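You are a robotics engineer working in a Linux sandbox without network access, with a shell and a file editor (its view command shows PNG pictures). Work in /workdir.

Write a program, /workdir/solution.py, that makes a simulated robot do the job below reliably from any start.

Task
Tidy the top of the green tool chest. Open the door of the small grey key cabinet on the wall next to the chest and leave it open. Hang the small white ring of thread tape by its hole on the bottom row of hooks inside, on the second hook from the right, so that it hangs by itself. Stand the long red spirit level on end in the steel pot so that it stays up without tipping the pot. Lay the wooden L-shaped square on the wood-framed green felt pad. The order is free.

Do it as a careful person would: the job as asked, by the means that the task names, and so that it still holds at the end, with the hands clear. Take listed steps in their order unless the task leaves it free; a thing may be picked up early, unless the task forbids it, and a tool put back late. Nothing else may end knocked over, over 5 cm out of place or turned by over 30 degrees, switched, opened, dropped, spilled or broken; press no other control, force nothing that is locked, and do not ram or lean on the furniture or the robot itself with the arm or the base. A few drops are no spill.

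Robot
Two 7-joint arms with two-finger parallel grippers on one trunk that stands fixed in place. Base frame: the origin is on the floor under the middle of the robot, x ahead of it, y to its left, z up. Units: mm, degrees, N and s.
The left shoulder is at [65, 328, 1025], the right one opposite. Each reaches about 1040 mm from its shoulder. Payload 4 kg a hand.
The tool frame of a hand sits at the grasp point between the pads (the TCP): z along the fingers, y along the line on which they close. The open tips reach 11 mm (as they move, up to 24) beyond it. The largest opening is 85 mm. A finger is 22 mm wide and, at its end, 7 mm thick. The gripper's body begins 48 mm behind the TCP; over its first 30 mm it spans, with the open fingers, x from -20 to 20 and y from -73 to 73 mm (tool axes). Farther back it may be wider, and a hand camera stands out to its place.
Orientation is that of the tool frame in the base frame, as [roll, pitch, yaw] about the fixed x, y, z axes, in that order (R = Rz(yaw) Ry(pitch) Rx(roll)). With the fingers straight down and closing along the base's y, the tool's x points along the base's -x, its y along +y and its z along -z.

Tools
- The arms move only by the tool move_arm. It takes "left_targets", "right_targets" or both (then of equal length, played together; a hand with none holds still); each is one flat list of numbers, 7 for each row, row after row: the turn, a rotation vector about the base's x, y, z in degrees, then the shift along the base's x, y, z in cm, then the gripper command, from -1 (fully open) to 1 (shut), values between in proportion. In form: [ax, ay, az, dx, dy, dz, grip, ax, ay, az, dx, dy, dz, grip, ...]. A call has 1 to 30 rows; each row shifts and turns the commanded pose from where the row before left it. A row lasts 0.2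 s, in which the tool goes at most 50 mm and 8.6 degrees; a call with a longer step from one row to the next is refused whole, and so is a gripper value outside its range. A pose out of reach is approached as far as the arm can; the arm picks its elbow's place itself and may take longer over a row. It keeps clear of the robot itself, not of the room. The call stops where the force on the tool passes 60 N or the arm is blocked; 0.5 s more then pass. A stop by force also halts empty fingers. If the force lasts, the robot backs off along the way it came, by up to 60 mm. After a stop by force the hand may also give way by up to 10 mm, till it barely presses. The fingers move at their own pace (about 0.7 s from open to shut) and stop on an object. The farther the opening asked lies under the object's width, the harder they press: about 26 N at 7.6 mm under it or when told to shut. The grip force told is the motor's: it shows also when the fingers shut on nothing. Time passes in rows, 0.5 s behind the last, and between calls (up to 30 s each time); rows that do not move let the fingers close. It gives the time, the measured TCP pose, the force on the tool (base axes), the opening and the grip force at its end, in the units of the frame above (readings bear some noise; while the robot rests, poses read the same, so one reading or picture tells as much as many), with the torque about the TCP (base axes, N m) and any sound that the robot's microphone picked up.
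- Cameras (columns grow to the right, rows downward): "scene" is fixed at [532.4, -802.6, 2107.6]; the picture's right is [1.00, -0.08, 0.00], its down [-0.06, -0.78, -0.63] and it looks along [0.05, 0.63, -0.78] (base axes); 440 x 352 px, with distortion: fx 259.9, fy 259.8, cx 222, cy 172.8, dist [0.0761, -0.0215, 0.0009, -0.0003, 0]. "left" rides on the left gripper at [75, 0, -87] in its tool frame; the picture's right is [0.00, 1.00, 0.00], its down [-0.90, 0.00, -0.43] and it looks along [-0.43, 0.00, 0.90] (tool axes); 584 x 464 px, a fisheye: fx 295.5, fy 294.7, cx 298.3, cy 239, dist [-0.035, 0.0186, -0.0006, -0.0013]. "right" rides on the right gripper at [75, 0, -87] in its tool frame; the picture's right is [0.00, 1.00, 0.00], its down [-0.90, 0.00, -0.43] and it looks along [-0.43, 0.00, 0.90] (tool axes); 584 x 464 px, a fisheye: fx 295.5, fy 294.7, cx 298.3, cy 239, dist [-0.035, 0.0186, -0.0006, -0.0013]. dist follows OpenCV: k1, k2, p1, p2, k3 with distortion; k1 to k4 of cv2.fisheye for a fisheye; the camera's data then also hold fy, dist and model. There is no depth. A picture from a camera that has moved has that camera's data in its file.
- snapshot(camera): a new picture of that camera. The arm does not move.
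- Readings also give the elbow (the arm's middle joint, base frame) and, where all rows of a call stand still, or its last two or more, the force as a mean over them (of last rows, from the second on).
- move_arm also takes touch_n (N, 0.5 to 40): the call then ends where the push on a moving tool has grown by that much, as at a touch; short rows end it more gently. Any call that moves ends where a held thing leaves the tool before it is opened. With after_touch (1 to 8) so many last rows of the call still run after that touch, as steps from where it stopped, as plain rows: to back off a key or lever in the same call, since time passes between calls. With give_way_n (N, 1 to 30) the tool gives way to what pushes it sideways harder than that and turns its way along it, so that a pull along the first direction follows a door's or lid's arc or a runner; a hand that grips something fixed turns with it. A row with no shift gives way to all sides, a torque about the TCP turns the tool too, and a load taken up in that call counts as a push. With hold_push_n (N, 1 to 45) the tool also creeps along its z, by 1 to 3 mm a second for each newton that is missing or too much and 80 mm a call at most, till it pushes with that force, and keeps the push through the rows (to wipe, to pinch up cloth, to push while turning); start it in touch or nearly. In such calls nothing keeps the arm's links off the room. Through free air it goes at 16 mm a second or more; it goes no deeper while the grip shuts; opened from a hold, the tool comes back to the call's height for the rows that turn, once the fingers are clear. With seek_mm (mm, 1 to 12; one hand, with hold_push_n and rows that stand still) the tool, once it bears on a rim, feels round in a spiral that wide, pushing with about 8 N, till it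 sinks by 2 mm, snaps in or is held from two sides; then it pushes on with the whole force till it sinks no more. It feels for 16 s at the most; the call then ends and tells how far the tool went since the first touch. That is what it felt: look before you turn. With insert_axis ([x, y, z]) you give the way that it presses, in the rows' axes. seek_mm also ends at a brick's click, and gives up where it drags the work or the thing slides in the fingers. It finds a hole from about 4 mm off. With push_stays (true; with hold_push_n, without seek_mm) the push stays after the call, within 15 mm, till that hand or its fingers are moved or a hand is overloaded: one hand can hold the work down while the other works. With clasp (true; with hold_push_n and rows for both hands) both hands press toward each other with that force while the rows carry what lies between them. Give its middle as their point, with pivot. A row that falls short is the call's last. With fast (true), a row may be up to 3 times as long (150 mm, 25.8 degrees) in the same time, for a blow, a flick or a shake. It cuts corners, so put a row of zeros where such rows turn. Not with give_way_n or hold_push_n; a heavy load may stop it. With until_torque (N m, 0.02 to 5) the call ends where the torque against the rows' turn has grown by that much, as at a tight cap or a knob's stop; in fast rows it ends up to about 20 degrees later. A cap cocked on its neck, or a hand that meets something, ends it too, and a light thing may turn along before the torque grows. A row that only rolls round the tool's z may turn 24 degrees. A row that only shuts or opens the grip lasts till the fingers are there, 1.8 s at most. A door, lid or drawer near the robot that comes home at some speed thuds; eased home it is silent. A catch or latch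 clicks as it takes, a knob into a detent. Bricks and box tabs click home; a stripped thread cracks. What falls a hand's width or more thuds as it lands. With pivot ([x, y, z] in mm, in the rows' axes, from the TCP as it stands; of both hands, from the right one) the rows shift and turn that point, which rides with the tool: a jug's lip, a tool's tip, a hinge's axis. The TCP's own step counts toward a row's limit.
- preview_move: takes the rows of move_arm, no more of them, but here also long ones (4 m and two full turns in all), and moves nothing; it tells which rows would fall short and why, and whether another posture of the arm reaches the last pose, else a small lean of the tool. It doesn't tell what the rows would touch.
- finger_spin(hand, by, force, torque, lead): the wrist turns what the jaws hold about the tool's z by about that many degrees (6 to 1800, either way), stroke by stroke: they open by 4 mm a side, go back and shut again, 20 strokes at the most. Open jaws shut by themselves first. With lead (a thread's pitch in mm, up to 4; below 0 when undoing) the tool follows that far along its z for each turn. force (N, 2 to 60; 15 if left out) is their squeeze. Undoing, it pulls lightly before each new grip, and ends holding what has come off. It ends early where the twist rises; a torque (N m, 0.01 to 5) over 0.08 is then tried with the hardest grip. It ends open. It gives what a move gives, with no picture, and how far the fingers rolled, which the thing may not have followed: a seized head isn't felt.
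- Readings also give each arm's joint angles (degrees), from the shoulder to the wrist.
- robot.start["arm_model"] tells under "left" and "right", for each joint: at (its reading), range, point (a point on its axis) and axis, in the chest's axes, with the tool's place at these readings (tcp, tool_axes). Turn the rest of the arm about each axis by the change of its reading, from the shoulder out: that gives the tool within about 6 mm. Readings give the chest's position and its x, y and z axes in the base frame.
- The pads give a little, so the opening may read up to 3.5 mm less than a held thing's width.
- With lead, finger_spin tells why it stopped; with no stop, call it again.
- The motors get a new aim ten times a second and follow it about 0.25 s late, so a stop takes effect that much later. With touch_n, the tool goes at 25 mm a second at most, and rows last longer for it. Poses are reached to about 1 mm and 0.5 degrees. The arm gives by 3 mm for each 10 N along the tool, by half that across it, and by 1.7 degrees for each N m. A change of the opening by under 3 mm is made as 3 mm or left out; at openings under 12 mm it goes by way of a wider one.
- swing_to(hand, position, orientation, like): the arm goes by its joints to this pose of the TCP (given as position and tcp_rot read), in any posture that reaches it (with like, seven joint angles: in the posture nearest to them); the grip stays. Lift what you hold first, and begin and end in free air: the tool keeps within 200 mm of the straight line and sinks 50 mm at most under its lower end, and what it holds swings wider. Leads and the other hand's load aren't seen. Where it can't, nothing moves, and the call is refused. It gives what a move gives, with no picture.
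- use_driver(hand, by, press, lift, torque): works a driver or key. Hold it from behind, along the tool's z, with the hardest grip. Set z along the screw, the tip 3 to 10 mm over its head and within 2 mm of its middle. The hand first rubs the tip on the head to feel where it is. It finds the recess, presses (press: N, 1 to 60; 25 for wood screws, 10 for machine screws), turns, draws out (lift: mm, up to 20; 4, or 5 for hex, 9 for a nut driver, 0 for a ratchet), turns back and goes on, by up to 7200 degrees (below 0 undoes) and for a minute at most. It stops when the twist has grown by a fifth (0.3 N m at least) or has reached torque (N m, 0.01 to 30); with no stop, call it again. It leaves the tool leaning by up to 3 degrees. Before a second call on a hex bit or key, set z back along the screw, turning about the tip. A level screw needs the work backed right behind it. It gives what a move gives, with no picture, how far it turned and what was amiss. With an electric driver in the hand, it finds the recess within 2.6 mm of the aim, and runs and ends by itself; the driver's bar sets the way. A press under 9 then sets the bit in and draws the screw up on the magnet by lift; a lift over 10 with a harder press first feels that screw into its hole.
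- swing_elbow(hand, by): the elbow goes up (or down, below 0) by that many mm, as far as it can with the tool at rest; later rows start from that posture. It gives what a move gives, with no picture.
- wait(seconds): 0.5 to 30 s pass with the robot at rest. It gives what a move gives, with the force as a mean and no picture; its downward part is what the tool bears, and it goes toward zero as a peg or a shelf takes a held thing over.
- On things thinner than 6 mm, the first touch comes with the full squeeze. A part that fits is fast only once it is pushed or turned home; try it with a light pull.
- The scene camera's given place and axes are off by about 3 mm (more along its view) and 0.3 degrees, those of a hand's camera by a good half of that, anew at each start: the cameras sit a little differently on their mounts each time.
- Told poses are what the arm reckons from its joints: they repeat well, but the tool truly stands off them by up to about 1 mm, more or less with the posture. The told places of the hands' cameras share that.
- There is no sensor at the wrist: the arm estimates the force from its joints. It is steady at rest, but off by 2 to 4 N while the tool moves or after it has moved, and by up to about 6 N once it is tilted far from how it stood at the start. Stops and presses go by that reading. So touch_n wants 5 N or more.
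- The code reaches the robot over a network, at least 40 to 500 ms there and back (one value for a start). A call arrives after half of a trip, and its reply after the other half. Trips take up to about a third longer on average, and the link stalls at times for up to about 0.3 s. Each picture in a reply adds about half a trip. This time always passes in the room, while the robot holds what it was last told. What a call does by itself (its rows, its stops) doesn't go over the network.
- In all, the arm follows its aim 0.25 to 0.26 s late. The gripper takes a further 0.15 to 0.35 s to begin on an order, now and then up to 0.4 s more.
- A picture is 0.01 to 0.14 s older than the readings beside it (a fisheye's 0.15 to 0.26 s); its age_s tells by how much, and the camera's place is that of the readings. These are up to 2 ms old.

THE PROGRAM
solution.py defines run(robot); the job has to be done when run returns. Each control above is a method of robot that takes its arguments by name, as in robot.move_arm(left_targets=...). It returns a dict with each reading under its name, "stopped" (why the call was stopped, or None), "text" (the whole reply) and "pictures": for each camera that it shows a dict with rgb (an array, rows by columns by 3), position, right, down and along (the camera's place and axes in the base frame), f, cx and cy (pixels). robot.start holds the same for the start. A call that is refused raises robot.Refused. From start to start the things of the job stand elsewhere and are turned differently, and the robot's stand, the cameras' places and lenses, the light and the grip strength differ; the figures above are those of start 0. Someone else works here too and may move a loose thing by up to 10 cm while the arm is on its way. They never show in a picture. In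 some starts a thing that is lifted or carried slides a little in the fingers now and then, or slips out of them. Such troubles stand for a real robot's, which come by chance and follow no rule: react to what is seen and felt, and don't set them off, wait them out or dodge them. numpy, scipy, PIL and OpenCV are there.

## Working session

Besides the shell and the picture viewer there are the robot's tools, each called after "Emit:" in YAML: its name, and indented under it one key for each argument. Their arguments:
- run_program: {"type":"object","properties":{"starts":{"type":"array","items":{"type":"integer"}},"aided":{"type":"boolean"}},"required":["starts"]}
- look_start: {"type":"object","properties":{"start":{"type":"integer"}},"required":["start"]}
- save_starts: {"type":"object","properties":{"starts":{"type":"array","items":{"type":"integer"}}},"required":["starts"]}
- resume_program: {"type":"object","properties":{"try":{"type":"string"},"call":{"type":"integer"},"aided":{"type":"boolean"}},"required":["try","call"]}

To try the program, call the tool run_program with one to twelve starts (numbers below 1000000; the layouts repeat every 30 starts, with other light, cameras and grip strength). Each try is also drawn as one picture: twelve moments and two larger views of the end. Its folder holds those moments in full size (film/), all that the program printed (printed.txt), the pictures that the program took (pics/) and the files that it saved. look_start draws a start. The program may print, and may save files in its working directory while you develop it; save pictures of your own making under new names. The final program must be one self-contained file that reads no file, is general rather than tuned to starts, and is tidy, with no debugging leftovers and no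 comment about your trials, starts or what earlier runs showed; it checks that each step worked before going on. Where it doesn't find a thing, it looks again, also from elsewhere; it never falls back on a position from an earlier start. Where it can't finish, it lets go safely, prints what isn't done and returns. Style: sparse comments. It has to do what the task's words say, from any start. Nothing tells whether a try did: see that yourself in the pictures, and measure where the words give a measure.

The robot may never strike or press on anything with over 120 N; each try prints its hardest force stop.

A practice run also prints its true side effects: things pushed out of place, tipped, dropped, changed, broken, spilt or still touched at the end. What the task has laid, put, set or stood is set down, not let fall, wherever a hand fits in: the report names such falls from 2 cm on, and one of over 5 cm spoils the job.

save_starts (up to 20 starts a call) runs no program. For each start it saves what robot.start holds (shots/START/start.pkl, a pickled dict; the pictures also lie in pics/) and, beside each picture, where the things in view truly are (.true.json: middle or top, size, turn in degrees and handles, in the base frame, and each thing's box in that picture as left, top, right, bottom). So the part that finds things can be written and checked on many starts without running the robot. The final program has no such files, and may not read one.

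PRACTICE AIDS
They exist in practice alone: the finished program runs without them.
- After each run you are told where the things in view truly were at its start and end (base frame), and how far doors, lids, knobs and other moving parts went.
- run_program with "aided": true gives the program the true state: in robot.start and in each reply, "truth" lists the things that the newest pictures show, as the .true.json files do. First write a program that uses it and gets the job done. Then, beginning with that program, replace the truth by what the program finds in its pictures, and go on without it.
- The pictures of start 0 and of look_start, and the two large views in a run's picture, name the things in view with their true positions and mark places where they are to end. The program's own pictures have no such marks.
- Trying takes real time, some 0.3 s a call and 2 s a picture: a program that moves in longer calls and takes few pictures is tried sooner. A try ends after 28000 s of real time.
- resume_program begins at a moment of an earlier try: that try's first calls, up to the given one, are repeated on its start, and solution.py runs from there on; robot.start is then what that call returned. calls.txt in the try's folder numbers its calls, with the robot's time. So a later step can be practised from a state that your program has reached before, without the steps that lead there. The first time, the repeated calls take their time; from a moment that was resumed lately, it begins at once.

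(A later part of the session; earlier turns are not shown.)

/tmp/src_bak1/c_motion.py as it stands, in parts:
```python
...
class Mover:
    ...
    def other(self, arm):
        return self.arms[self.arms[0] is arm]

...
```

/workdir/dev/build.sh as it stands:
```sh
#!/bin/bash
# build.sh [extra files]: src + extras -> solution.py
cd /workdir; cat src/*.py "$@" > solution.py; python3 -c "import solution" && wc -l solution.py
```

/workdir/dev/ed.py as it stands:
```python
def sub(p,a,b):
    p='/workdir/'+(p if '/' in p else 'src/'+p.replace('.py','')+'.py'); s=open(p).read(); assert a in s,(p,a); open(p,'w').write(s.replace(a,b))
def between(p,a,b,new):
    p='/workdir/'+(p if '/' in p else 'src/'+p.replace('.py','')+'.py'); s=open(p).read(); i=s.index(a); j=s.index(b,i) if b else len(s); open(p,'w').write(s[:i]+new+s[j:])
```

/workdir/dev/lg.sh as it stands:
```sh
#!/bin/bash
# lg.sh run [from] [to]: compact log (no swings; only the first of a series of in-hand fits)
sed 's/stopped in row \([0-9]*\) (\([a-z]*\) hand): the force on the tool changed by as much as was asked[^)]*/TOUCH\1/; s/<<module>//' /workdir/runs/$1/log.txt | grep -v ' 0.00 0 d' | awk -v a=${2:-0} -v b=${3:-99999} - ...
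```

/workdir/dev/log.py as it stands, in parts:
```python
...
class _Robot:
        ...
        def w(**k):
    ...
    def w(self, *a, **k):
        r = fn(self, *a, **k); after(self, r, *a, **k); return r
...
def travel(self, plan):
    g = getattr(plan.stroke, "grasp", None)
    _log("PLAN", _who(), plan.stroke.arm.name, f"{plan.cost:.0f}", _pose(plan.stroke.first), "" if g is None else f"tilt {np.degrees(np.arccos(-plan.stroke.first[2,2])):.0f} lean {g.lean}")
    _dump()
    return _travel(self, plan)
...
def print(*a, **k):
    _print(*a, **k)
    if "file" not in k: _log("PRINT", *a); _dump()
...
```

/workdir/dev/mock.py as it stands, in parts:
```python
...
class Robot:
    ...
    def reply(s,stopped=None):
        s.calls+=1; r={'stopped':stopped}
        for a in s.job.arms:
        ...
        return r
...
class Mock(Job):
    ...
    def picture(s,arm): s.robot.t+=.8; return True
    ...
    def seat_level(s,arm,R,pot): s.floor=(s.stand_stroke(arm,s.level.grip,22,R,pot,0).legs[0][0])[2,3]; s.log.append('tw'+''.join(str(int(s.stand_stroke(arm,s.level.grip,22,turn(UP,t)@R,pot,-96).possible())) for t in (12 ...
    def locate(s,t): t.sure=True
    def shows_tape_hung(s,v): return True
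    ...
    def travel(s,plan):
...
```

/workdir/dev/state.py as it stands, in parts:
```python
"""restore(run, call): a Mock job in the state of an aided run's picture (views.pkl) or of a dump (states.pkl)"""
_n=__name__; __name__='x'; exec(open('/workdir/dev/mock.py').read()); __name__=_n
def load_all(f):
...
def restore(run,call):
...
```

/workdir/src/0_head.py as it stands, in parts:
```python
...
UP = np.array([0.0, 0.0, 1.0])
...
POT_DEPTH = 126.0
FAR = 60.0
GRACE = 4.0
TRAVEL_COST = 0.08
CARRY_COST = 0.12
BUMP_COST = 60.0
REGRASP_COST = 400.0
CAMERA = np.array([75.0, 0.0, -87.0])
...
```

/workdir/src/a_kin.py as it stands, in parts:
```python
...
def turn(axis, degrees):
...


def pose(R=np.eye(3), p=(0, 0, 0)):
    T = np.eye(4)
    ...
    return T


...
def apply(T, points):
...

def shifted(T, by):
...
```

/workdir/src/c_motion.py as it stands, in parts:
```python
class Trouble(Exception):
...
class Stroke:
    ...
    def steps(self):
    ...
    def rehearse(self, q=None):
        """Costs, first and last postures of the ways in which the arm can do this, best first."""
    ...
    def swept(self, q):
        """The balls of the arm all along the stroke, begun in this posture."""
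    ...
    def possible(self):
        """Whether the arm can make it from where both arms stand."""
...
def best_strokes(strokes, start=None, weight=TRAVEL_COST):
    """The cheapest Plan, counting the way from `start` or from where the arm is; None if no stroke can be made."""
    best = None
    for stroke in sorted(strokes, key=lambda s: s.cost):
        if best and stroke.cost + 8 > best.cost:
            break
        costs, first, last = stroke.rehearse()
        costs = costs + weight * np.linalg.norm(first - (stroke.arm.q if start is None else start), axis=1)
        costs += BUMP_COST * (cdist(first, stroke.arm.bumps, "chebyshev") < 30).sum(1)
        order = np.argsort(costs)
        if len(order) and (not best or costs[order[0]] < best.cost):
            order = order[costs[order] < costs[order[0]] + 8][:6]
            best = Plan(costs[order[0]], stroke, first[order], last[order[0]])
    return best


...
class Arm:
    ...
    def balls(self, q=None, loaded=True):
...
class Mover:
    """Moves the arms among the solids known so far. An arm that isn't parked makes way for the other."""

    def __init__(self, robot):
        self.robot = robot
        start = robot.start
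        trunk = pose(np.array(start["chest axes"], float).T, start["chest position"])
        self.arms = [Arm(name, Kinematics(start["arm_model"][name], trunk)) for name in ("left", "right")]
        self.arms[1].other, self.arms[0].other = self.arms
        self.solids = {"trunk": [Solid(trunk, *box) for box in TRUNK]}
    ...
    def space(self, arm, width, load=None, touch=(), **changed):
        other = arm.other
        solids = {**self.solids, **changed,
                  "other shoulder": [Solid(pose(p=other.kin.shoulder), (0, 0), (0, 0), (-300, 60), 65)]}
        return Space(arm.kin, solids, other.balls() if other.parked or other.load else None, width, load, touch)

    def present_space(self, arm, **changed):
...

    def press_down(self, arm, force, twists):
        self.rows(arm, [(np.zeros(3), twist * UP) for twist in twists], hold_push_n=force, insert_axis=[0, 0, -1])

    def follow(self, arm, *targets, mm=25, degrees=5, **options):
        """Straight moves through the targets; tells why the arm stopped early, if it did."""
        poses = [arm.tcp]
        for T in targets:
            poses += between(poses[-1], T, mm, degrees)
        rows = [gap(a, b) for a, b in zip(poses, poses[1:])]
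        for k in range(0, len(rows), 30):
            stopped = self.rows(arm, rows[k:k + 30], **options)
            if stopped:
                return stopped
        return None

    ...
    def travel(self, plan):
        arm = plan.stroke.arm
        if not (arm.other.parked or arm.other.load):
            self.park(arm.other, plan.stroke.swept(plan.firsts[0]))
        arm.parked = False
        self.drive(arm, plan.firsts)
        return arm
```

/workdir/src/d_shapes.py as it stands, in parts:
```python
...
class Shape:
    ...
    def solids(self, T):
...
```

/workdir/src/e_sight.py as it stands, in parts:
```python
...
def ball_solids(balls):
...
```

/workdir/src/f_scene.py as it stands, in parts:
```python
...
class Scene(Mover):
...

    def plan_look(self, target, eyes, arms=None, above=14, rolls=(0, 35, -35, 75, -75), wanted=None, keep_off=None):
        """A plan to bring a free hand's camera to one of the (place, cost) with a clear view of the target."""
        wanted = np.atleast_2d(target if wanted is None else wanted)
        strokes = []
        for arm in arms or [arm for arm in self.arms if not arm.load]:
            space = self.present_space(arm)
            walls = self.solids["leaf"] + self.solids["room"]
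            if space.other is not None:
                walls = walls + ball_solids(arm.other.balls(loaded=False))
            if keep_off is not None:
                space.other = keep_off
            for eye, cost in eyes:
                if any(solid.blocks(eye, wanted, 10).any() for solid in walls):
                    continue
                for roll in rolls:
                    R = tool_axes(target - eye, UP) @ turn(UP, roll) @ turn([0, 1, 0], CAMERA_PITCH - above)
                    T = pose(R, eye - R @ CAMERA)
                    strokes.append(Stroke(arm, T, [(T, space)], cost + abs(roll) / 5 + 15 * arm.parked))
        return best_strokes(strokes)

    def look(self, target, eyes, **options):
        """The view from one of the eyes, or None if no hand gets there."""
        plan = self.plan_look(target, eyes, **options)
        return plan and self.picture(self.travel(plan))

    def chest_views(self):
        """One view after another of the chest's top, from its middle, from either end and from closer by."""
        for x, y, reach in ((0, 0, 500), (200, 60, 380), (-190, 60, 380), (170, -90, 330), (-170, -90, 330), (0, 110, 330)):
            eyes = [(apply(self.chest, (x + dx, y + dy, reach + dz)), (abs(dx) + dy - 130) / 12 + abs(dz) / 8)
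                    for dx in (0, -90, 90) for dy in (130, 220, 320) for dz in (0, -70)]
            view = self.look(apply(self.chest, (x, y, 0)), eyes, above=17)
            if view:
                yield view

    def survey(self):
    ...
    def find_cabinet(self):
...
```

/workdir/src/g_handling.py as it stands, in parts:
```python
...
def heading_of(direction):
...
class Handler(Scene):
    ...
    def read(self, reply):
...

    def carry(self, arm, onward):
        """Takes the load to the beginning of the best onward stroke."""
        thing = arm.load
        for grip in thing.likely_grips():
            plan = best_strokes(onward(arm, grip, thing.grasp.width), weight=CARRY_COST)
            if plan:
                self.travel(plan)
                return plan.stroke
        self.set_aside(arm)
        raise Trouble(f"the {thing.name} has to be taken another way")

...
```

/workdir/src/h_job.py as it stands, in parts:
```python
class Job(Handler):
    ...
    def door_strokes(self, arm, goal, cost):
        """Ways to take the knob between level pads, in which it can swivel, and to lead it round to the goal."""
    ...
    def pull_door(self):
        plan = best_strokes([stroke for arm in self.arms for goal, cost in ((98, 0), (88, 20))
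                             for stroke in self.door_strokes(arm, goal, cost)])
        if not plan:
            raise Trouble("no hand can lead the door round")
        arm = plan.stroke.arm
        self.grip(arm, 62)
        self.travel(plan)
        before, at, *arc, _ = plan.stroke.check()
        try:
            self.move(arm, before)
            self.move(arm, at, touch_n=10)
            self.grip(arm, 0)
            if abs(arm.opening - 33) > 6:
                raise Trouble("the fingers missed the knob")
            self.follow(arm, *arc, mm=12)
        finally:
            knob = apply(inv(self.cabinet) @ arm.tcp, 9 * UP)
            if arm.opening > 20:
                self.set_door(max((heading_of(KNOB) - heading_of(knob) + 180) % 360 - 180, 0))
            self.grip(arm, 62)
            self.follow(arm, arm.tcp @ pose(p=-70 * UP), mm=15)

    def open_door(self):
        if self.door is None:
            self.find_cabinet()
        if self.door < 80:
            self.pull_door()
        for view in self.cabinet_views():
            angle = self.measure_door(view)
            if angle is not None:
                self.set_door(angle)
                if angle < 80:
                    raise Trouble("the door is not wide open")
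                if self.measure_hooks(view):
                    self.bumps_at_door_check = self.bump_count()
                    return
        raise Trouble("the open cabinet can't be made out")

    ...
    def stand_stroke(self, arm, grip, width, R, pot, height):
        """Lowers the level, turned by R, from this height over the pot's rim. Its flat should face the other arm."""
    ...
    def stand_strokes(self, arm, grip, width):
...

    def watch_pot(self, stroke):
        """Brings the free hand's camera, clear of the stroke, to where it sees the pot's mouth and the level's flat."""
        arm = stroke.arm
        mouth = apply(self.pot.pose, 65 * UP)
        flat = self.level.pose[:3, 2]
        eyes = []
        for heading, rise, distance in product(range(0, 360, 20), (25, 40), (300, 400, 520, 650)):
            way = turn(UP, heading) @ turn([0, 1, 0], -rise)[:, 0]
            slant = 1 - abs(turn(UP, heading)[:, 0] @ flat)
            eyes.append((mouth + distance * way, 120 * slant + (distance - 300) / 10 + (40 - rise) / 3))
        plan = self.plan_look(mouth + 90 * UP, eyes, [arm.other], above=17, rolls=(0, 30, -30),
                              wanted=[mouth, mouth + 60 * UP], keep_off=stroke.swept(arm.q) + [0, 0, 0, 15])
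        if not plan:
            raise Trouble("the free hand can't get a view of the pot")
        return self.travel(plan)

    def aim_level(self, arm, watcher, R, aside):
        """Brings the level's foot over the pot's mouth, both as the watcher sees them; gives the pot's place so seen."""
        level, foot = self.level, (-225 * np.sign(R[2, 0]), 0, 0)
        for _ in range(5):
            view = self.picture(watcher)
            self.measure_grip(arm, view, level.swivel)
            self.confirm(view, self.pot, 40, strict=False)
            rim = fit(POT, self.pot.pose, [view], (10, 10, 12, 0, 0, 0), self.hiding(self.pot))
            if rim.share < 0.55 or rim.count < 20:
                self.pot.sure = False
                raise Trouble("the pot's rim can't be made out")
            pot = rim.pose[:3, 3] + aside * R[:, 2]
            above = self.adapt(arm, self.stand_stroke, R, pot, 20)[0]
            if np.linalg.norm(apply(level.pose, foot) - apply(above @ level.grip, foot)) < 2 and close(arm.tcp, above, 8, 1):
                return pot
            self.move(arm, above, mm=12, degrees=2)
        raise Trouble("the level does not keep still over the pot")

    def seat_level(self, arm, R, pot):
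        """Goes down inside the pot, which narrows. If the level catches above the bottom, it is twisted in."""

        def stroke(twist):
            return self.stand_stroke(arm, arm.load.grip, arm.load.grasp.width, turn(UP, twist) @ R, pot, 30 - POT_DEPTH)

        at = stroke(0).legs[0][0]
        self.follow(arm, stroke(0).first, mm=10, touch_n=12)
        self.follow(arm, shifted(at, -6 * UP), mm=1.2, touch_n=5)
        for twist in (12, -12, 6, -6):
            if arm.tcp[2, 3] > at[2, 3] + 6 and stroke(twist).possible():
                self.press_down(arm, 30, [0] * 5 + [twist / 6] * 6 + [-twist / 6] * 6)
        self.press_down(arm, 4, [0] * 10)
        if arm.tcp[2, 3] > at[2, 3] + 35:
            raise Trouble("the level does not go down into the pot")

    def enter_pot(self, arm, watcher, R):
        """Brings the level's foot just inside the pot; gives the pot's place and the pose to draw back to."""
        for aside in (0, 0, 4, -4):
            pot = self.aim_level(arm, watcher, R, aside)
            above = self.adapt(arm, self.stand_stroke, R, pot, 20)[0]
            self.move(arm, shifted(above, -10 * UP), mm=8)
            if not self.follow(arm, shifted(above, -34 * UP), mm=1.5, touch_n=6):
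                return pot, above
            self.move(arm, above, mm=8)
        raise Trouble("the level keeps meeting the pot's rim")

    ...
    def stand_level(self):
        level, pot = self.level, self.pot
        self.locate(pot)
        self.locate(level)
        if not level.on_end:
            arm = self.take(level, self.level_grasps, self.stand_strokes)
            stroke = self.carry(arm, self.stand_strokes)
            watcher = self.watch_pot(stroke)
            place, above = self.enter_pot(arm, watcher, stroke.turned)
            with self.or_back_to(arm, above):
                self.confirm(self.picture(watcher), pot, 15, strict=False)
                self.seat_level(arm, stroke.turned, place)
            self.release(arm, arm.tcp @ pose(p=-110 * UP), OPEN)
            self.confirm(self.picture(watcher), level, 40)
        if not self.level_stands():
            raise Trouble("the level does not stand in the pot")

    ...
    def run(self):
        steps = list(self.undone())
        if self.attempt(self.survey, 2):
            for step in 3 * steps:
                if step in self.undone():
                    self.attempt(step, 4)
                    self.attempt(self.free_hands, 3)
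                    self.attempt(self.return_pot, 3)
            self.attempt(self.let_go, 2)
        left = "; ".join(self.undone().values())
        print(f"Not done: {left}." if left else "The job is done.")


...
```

View /workdir/runs/025_start39/film.png

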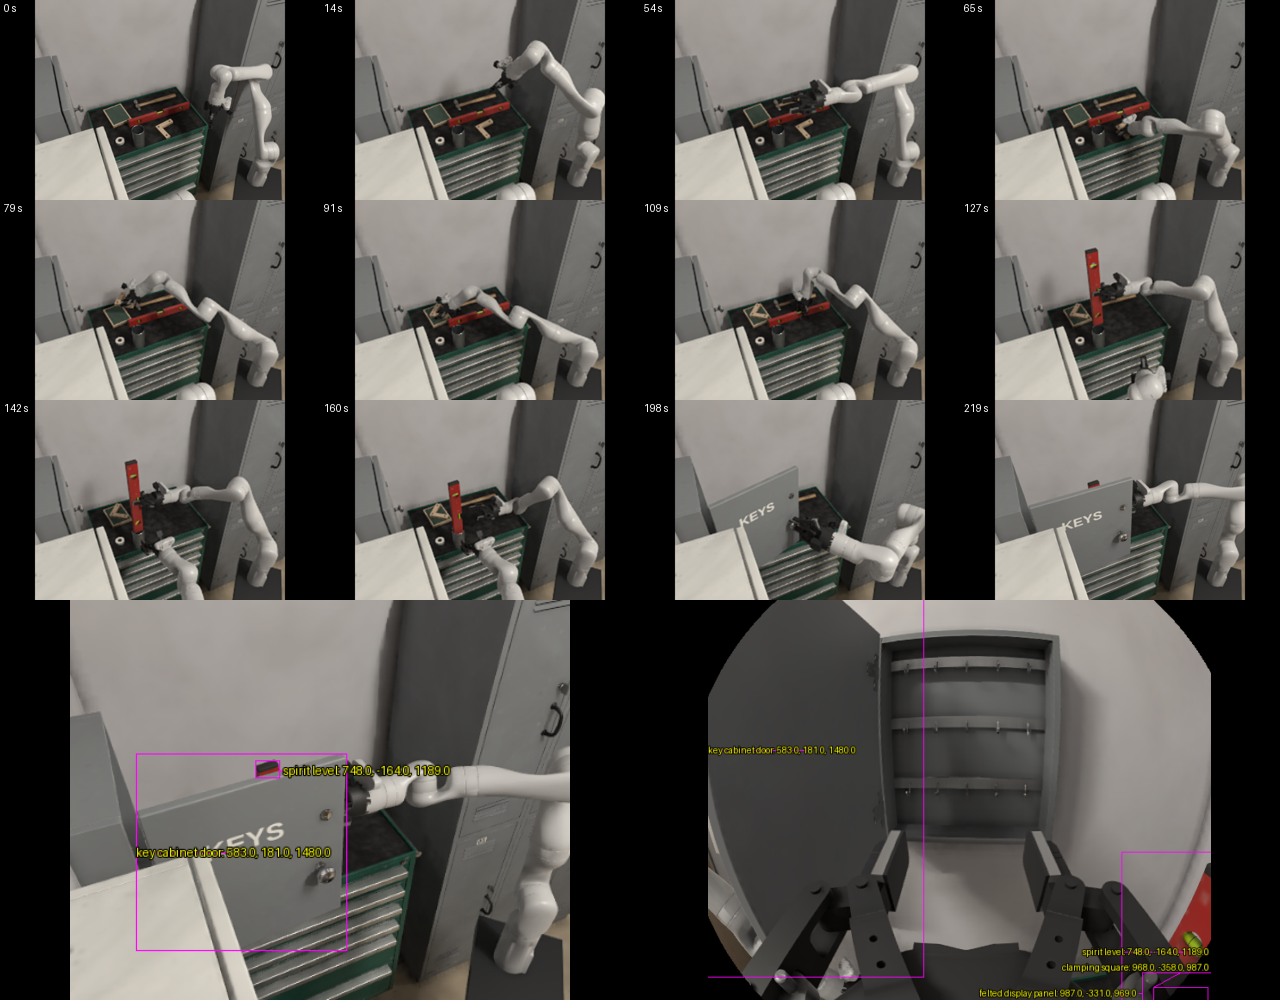

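```bash
cd /workdir && python3 - <<'EOF'
exec(open('/workdir/dev/ed.py').read())
sub('c_motion',"other.balls() if other.parked or other.load else None","other.balls() if other.load else None")
sub('c_motion',"An arm that isn't parked makes way for the other.","An empty arm makes way for the other.")
sub('c_motion',"        if not (arm.other.parked or arm.other.load):","        if not arm.other.load:")
sub('c_motion','''"chebyshev") < 30).sum(1)
''','''"chebyshev") < 30).sum(1) + PARK_COST * stroke.arm.parked
''')
sub('0_head','BUMP_COST = 60.0\n','PARK_COST = 15.0\nBUMP_COST = 60.0\n')
sub('f_scene',' + 15 * arm.parked','')
sub('h_job','for step in 3 * steps:','for step in steps[:-1] + 3 * steps:')
between('h_job','    def seat_level(','    def enter_pot(','''    def seat_level(self, arm, R, pot):
        """Goes down inside the pot, which narrows. Where the level catches above the bottom, it is lifted and turned."""

        def try_at(twist):
            stroke = self.stand_stroke(arm, arm.load.grip, arm.load.grasp.width, turn(UP, twist) @ R, pot, 25 - POT_DEPTH)
            if twist and not stroke.possible():
                return np.inf
            at = stroke.legs[0][0]
            self.follow(arm, shifted(arm.tcp, max(stroke.first[2, 3] - arm.tcp[2, 3], 0) * UP), mm=4)
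            self.follow(arm, stroke.first, mm=10, degrees=2, touch_n=12)
            self.follow(arm, shifted(at, -6 * UP), mm=1.1, touch_n=5)
            return arm.tcp[2, 3] - at[2, 3]

        heights = {}
        for twist in (0, 6, 12, -6, -12, 3, 9):
            heights[twist] = try_at(twist)
            if heights[twist] < 5:
                return
        if try_at(min(heights, key=heights.get)) > 35:
            raise Trouble("the level does not go down into the pot")

''')
between('c_motion','    def press_down(','    def follow(','')
EOF
cat > dev/t52.py <<'EOF'
exec(open('/workdir/dev/state.py').read())
for n in (0,1,8,22,4,6,7,19):
  r=Robot(n); j=Mock(r,n); j.survey(); j.find_cabinet(); out=[]
  for arm in j.arms:
    for goal in (98,88,80):
      c=sorted(round(c[0]) for s in j.door_strokes(arm,goal,0) if len(c:=s.rehearse()[0]))
      if c: out.append(f'{arm.name[0]}{goal}:{c[0]}({len(c)})')
  print(n,*out)
EOF
export OMP_NUM_THREADS=1 OPENBLAS_NUM_THREADS=1; python3 dev/t52.py
```

```text
0 r98:55(4) r88:29(4) r80:43(8)
1 l98:18(4) l88:18(4) l80:18(4)
8 l98:45(4) l88:45(4) l80:45(4)
22 l98:18(4) l88:18(4) l80:18(2)
4 r88:22(6) r80:15(12)
6 r98:22(6) r88:22(12) r80:15(12)
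7 l98:15(12) l88:15(12) l80:22(12)
19 l98:15(8) l88:15(8) l80:22(8)
```

```bash
cd /workdir && dev/lg.sh 025_start7 270 540 | grep -v "PIC\|sighting\|grip<" | cut -c1-160 | head -70
```

```text
[294.9 c128] TRUE held level in tool [-1.6 -0.7 2.2] [ 635. 465. 1355.] 2.0 90
[294.9 c128] search pot False
[294.9 c128] PLAN chest_views<locate right 36 [ 641.3 115.7 1114.4] [149.2 -41. 71. ] 
[301.5 c132] TRUE held level in tool [-1.6 -0.6 2.3] [ 635. 465. 1355.] 0.0 90
[301.5 c132] search pot False
[301.5 c132] search pot False
[301.5 c132] PRINT stand_level: the pot was not found
[301.5 c132] PLAN set_aside<free_hands left 42 [ 647.8 311. 1066. ] [ 180. -0.7 -120.1] 
[323.0 c138] mv l set_aside<free_hands 3 [ -0.1 -0.5 -54.9] p [ 648.3 311. 1011.2] F [ 1.1 1. -4.9] o 21.9 
[324.2 c139] mv l lower<set_aside 1 [ -0.7 -0.4 -16.2] p [647.2 309.8 995.4] F [ 1.7 1.7 -3.4] o 21.9 
[327.0 c140] mv l lower<set_aside 20 [ 0.4 0.8 -19.4] p [647.9 310.4 988.2] F [ 0.9 0.6 -1.6] o 21.9 TOUCH11
[330.7 c142] mv l release<set_aside 7 [ 1. 0.1 78. ] p [ 648. 310.1 1065.8] F [ 2. 0.9 -1.3] o 54.4 
[330.7 c142] PLAN chest_views<locate left 17 [ 494.5 397.4 1346.4] [-180. -32.2 0. ] 
[338.7 c146] TRUE level [648. 312. 986.] 60.0 0
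[338.7 c146] PLAN seize<take left 9 [ 648.8 310.7 1061.4] [-180. 0. 60.1] tilt nan lean 0
[350.6 c151] mv l seize<take 1 [ 0.2 1.9 -0.4] p [ 649.2 312.7 1060.8] F [ 0.7 0.8 -1.1] o 54.4 
[354.1 c152] mv l seize<take 3 [ -0.1 -0.5 -74.4] p [648.9 312.1 986.4] F [ 0.4 0.4 -0.9] o 54.4 
[359.3 c156] mv l take<stand_level 8 [ 0.2 0.3 75. ] p [ 649.5 312.4 1061.4] F [ 1.1 1.8 -6.1] o 21.9 
[360.4 c158] TRUE held level in tool [-1.7 -0.6 0.5] [ 648. 311. 1061.] 60.0 1
[360.4 c158] grip level [-1.7 0. 1.5] [-90. 0.2 -0. ]
[360.4 c158] PLAN carry<stand_level left 31 [ 633.7 464.7 1356.7] [180. -89.8 90. ] 
[369.3 c161] PLAN watch_pot<stand_level right 122 [ 150. 290.2 1277.1] [180. -81.1 20. ] 
[369.3 c161] REFUSED swing_to it found no way there; nothing moved [ -0.5 -50.8 -51.4 44.1 10.7 26.4 -44.9]
[377.8 c166] TRUE held level in tool [-5.3 0.2 2.2] [ 634. 467. 1351.] -84.0 91
[377.8 c166] grip level [1. 0. 1.2] [-90. 1.7 -0. ]
[377.8 c166] fit POT aim_level<enter_pot 0.58 35 d [-0.4 -0.2 0.5] [0. 0. 0.]
[379.8 c167] mv l aim_level<enter_pot 3 [ 9.7 5.3 -21.7] p [ 643.5 470.7 1334.7] F [-1.3 -0.2 -4.3] o 21.9 
[380.8 c169] TRUE held level in tool [-6.2 -0.3 1.7] [ 643. 472. 1329.] 163.0 90
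[380.8 c169] grip level [1.4 0. 1.2] [-90. 1.6 -0. ]
[380.8 c169] fit POT aim_level<enter_pot 0.53 27 d [-1.1 -0.3 0.8] [0. 0. 0.]
[380.8 c169] PRINT stand_level: the pot's rim can't be made out
[380.8 c169] PLAN chest_views<locate right 34 [ 461.3 121.3 1155.6] [180. -46. 22.3] 
[417.0 c177] TRUE held level in tool [-5.4 -0.4 1.9] [ 643. 472. 1329.] 165.0 90
[417.0 c177] PLAN carry<stand_level left 27 [ 636. 468.1 1353.7] [180. -88.4 90. ] 
[427.2 c180] PLAN watch_pot<stand_level right 125 [ 152.3 293.3 1277.1] [180. -81.1 20. ] 
[427.2 c180] REFUSED swing_to it found no way there; nothing moved [ 21.7 -43.2 -8.3 88.3 36.8 70.5 -54.2]
[432.9 c182] REFUSED swing_to it found no way there; nothing moved [ 8.4 -91.5 -41.3 73.3 23.2 53.9 -59.9]
[432.9 c182] REFUSED swing_to it found no way there; nothing moved [ 35.1 -64.5 -27.9 80.6 45.3 76.4 -67.7]
[435.3 c183] REFUSED swing_to it found no way there; nothing moved [ 35.1 -64.5 -27.9 80.6 45.3 76.4 -67.7]
[444.9 c188] TRUE held level in tool [-5.5 -0. 1.8] [ 636. 470. 1348.] 96.0 90
[444.9 c188] grip level [0.8 0. 1.1] [-90. 1.9 -0. ]
[444.9 c188] fit POT aim_level<enter_pot 0.83 50 d [-1.2 -0.3 0.8] [0. 0. 0.]
[446.6 c189] mv l aim_level<enter_pot 2 [ 7. 1.7 -18.5] p [ 643.5 469.4 1335. ] F [ 0.3 -0.8 -4. ] o 21.9 
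[447.6 c191] TRUE held level in tool [-6.3 -0.3 2.6] [ 643. 472. 1329.] 91.0 89
[447.6 c191] grip level [0.8 0. 1.4] [-90. 1.8 -0. ]
[447.6 c191] fit POT aim_level<enter_pot 0.76 37 d [-1.2 -0.3 0.6] [0. 0. 0.]
[449.5 c192] mv l enter_pot<stand_level 2 [ 0.4 0.2 -10.5] p [ 644. 469.9 1324.5] F [ 0.4 -0.4 -4. ] o 21.9 
[451.3 c193] mv l enter_pot<stand_level 16 [ -0.3 -0.1 -23.6] p [ 643.8 469.6 1321. ] F [ 1.4 -1.2 -2.5] o 21.9 TOUCH6
[452.3 c194] mv l enter_pot<stand_level 2 [-0.1 0.2 13.9] p [ 643.2 471.1 1335. ] F [ 0.1 0.9 -4.5] o 21.9 
[453.3 c196] TRUE held level in tool [-5.5 -0.6 1.5] [ 643. 472. 1329.] 90.0 89
[453.3 c196] grip level [1.1 0. 1.2] [-90. 1.9 -0. ]
[453.3 c196] fit POT aim_level<enter_pot 0.76 37 d [-1.2 -0.4 0.7] [0. 0. 0.]
[455.2 c197] mv l enter_pot<stand_level 2 [ 0. -0.7 -9.9] p [ 643.7 469.4 1325.1] F [-0.3 -0.5 -4.1] o 21.9 
[457.0 c198] mv l enter_pot<stand_level 17 [ -0.1 0.6 -24.4] p [ 642.8 469.6 1321.2] F [ 0.2 0.1 -2.3] o 21.9 TOUCH6
[458.1 c199] mv l enter_pot<stand_level 2 [ 0.8 0.4 13.5] p [ 643.5 470.3 1334.8] F [-0.3 0.9 -1.8] o 21.9 
[459.1 c201] TRUE held level in tool [-5.4 0.3 2. ] [ 644. 472. 1329.] 78.0 90
[459.1 c201] grip level [1.1 0. 1. ] [-90. 1.7 -0. ]
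[459.1 c201] fit POT aim_level<enter_pot 0.76 37 d [-1.3 -0.4 0.7] [0. 0. 0.]
[460.7 c202] mv l aim_level<enter_pot 1 [ 3.9 -0. 0.1] p [ 648.1 469.9 1334.2] F [-0.8 0.3 -3. ] o 21.9 
[461.8 c204] TRUE held level in tool [-5.5 -0. 2.5] [ 648. 472. 1329.] 90.0 90
[461.8 c204] grip level [0.4 0. 2.3] [-90. 2. -0.]
[461.8 c204] fit POT aim_level<enter_pot 0.75 38 d [-1.1 -0.3 0.6] [0. 0. 0.]
[463.3 c205] mv l aim_level<enter_pot 1 [-0. -0.7 0.7] p [ 648. 469.5 1335.2] F [-1.3 -0.5 -3.2] o 21.9 
[464.4 c207] TRUE held level in tool [-6.1 0. 1.7] [ 648. 471. 1329.] 85.0 89
[464.4 c207] grip level [1. 0. 1.3] [-90. 1.7 -0. ]
[464.4 c207] fit POT aim_level<enter_pot 0.74 40 d [-0.9 -0.3 0.5] [0. 0. 0.]
[466.0 c208] mv l aim_level<enter_pot 1 [-0. 0.5 -0.6] p [ 648.4 469.1 1334.3] F [-0.1 -1. -3.8] o 21.9 
[467.1 c210] TRUE held level in tool [-6.3 -0.2 1.8] [ 648. 471. 1328.] 83.0 89
[467.1 c210] grip level [0.3 0. 2.2] [-90. 1.9 -0. ]
[467.1 c210] fit POT aim_level<enter_pot 0.72 36 d [-1.1 -0.4 0.6] [0. 0. 0.]
```

```bash
cd /workdir && python3 - <<'EOF'
exec(open('/workdir/dev/ed.py').read())
sub('h_job','((98, 0), (88, 20))','((98, 0), (88, 20), (80, 70))')
sub('h_job','if self.door < 80:','if self.door < WIDE_OPEN:'); sub('h_job','if angle < 80:','if angle < WIDE_OPEN:'); sub('h_job','self.door < 80:','self.door < WIDE_OPEN:')
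sub('0_head','FAR = 60.0\n','WIDE_OPEN = 76.0\nFAR = 60.0\n')
sub('dev/log.py','np.arccos(-plan.stroke.first[2,2])','np.arccos(min(1,-plan.stroke.first[2,2]))')
EOF
cat > dev/t53.py <<'EOF'
exec(open('/workdir/dev/state.py').read())
j=restore('025_start7',158); arm=j.arms[0]; L=j.level; print('other',arm.other.kin.shoulder,'pot',j.pot.pose[:3,3])
q0=arm.q; j.travel=lambda p:p
for s in j.stand_strokes(arm,L.grip,22):
    j.robot.q[arm.name]=q0; j.read(j.robot.reply())
    p=best_strokes([s],weight=CARRY_COST)
    if not p: continue
    for q in p.firsts[:1]:
        j.robot.q[arm.name]=q; j.read(j.robot.reply()); t=time.time()
        try: w=j.watch_pot(s); eye=apply(w.stroke.first,CAMERA)-j.pot.pose[:3,3]; txt=f'{w.cost:.0f} own {w.stroke.cost:.0f} eye {eye}'
        except Trouble: txt='none'
        print(f'tool z {heading_of(s.first[:3,2]):.0f} x {s.first[2,0]:.0f} cost {p.cost:.0f} own {s.cost:.0f}',np.round(q),'| watch',txt,'%.1fs'%(time.time()-t))
EOF
export OMP_NUM_THREADS=1 OPENBLAS_NUM_THREADS=1; python3 dev/t53.py
```

```text
other [  59.9 -330.1 1024.7] pot [ 633.7  466.3 1025. ]
tool z -50 x -1 cost 106 own 2 [ 135.  -85.    0.   65.   85.   92. -160.] | watch 24 own -0 eye [-176.  -147.7  257.8] 0.5s
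tool z -50 x 1 cost 105 own 2 [135. -85.   0.  64.  85.  92.  21.] | watch 24 own -0 eye [-176.  -147.7  257.8] 0.5s
tool z -30 x -1 cost 53 own 0 [ -24.   17.   27.   89. -100.   82.  -76.] | watch 20 own -0 eye [-114.9 -199.   257.8] 0.4s
tool z -30 x 1 cost 46 own 0 [  -9.   19.   49.   89. -105.   89.  101.] | watch 20 own 0 eye [-114.9 -199.   257.8] 0.4s
tool z -10 x -1 cost 37 own 5 [  37.   10.   85.  105. -109.   62.  -72.] | watch 27 own 7 eye [-114.9 -199.   257.8] 0.6s
tool z -10 x 1 cost 43 own 5 [ 38.  10.  86. 104.  72. -61. -73.] | watch 27 own 7 eye [-114.9 -199.   257.8] 0.6s
tool z 30 x -1 cost 72 own 29 [   3.    1.    0.  107.  -65.  -37. -120.] | watch 67 own 28 eye [ -39.9 -226.3  257.8] 0.5s
tool z 30 x 1 cost 69 own 29 [   4.    0.    0.  106.  113.   37. -118.] | watch 67 own 28 eye [ -39.9 -226.3  257.8] 0.5s
tool z 50 x -1 cost 68 own 46 [15. 12.  0. 94. 97. 66. 73.] | watch 143 own 71 eye [ -47.2 -267.8  191.8] 0.6s
tool z 50 x 1 cost 62 own 46 [  15.   11.    0.   93.   96.   66. -106.] | watch 127 own 71 eye [ -47.2 -267.8  191.8] 0.5s
tool z 70 x -1 cost 57 own 36 [30. 26. 19. 74. 83. 82. 81.] | watch 169 own 145 eye [-294.6 -510.2  339.7] 0.5s
tool z 70 x 1 cost 49 own 36 [ 40.  28.  36.  74.  75.  75. -97.] | watch none 0.5s
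tool z 90 x -1 cost 42 own 21 [34. 47. 50. 45. 56. 91. 99.] | watch 59 own 29 eye [-374.3 -136.2  399.2] 0.6s
tool z 90 x 1 cost 31 own 21 [ 36.  49.  61.  44.  47.  88. -78.] | watch 52 own 17 eye [-287.9 -104.8  322.1] 0.4s
```

```bash
cd /workdir && python3 - <<'EOF'
exec(open('/workdir/dev/ed.py').read())
between('f_scene','    def plan_look(','            for eye, cost in eyes:','''    def plan_look(self, target, eyes, above, rolls=(0, 35, -35, 75, -75), wanted=None, beside=None):
        """A plan to bring a free hand's camera to one of the (place, cost) with a clear view of the target.

        `beside` is a stroke of the other arm, with its first posture, which is not to be hindered.
        """
        wanted = np.atleast_2d(target if wanted is None else wanted)
        strokes = []
        for arm in [arm for arm in self.arms if not arm.load]:
            space = self.present_space(arm)
            walls = self.solids["leaf"] + self.solids["room"]
            stroke, q = beside or (None, arm.other.q)
            if arm.other.load:
                walls += ball_solids(arm.other.balls(q, loaded=False))
            if stroke:
                space.other = stroke.swept(q) + [0, 0, 0, 15]
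''')
between('f_scene','    def look(self','    def chest_views','''    def look(self, target, eyes, above):
        """The view from one of the eyes, or None if no hand gets there."""
        plan = self.plan_look(target, eyes, above)
        return plan and self.picture(self.travel(plan))

''')
between('h_job','    def watch_pot(','    def aim_level(','''    def plan_watch(self, stroke, q):
        """A place for the free hand's camera from which it sees the pot's mouth and the flat of the level above it."""
        mouth = apply(self.pot.pose, 65 * UP)
        eyes = []
        for heading, rise, distance in product(range(0, 360, 20), (25, 40), (300, 380, 470)):
            way = turn(UP, heading) @ turn([0, 1, 0], -rise)[:, 0]
            slant = 1 - abs(turn(UP, heading)[:, 0] @ stroke.turned[:, 2])
            eyes.append((mouth + distance * way, 120 * slant + (distance - 300) / 6 + (40 - rise) / 3))
        return self.plan_look(mouth + 90 * UP, eyes, 17, (0, 30, -30), [mouth, mouth + 60 * UP], (stroke, q))

    def best_watched(self, strokes, weight):
        """The plan that best serves both the hand with the level and the hand that is to watch."""
        best, bound = None, np.inf
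        for plan in sorted(filter(None, (best_strokes([s], weight=weight) for s in strokes)), key=lambda plan: plan.cost):
            watch = plan.cost + 15 < bound and self.plan_watch(plan.stroke, plan.firsts[0])
            if watch and plan.cost + watch.cost < bound:
                best, bound = plan._replace(firsts=plan.firsts[:1]), plan.cost + watch.cost
        return best

''')
sub('h_job','''            stroke = self.carry(arm, self.stand_strokes)
            watcher = self.watch_pot(stroke)
''','''            stroke = self.carry(arm, self.stand_strokes, self.best_watched)
            watch = self.plan_watch(stroke, arm.q)
            if not watch:
                raise Trouble("the free hand can't get a view of the pot")
            watcher = self.travel(watch)
''')
sub('h_job','for aside in (0, 0, 4, -4):','for aside in (0, 0, 4, -4, 8, -8):')
sub('g_handling','def carry(self, arm, onward):','def carry(self, arm, onward, choose=best_strokes):')
sub('g_handling','plan = best_strokes(onward(arm, grip, thing.grasp.width), weight=CARRY_COST)','plan = choose(onward(arm, grip, thing.grasp.width), weight=CARRY_COST)')
between('dev/mock.py','    def seat_level(','    def locate(','''    def seat_level(s,arm,R,pot): s.floor=(s.stand_stroke(arm,s.level.grip,22,R,pot,0).legs[0][0])[2,3]; s.log.append('tw'+''.join(str(int(s.stand_stroke(arm,s.level.grip,22,turn(UP,t)@R,pot,-101).possible())) for t in (12,6,-6,-12))); super().seat_level(arm,R,pot)
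''')
EOF
export OMP_NUM_THREADS=1 OPENBLAS_NUM_THREADS=1; (python3 dev/mock.py 22 7 2 6 13 > /tmp/m1.txt 2>&1 &); python3 dev/mock.py 9 19 4 29 2>&1 | cut -c1-260; sleep 45; cut -c1-260 /tmp/m1.txt
```

```text
9 The job is done.
     look:r30 look:r12 Pl pull:r64 look:r15 POT38 seiz:r39 tape[t42 l0] seiz:r34 carr:r34 square[t45 l0] seiz:r24 carr:r32 hy53 level[t14 l0] seiz:r12 carr:r17 stan:l38 tw1111 | calls 85 sim 176 cpu 51
19 The job is done.
     look:l22 look:l11 pull:l29 look:l17 tape[t35 l0] seiz:l11 carr:l31 square[t55 l0] seiz:l22 carr:l20 hy60 level[t0 l-18] seiz:l69 carr:l44 stan:r37 tw1111 | calls 71 sim 147 cpu 42
4 The job is done.
     look:r25 look:r11 pull:r53 look:r10 POT38 seiz:r38 tape[t28 l0] seiz:r8 carr:r29 square[t35 l0] seiz:r27 carr:r25 hy59 level[t0 l0] seiz:r7 carr:r20 stan:l29 tw1111 | calls 83 sim 165 cpu 61
29 The job is done.
     Pr look:l29 look:l11 pull:l27 look:l14 tape[t48 l0] seiz:l23 carr:l35 square[t45 l0] Pl seiz:r44 carr:r29 hy60 level[t14 l0] seiz:r10 carr:r14 stan:l29 tw1111 | calls 85 sim 175 cpu 43
22 The job is done.
     Pr look:l29 look:l11 pull:l27 look:l14 POT38 Pl seiz:r59 tape[t42 l0] Pr seiz:l34 carr:l30 square[t45 l0] Pl seiz:r39 carr:r19 hy59 level[t14 l0] seiz:r13 carr:r22 stan:l23 tw1111 | calls 96 sim 195 cpu 87
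7 The job is done.
     look:l21 look:l9 pull:l25 look:l19 tape[t35 l0] seiz:l19 carr:l29 square[t-35 l0] seiz:l32 carr:l19 hy59 level[t0 l-6] seiz:l23 carr:l40 stan:r32 tw0110 | calls 76 sim 159 cpu 54
2 The job is done.
     Pl look:r30 look:r12 Pr pull:l56 look:l15 POT38 Pl seiz:r63 tape[t42 l0] Pr seiz:l35 carr:l30 square[t45 l0] Pl seiz:r54 carr:r125 hy77 level[t14 l0] seiz:r11 carr:r22 stan:l30 tw1111 | calls 90 sim 190 cpu 66
```

```bash
cd /workdir && cut -c1-260 /tmp/m1.txt | tail -4; dev/build.sh dev/log.py
```

```text
6 The job is done.
     look:r25 look:r10 pull:r31 look:r11 POT38 seiz:r38 tape[t10 l0] seiz:r17 carr:r34 square[t35 l0] seiz:r22 carr:r20 hy53 level[t0 l0] seiz:r9 carr:r18 stan:l32 tw0111 | calls 81 sim 161 cpu 93
13 The job is done.
     Pl look:r30 look:r14 Pr pull:l74 look:l14 POT38 Pl seiz:r58 tape[t42 l0] Pr seiz:l48 carr:l32 square[t45 l0] Pl seiz:r41 carr:r23 hy59 level[t14 l0] seiz:r13 carr:r13 stan:l29 tw1111 | calls 101 sim 201 cpu 73
1936 solution.py
```

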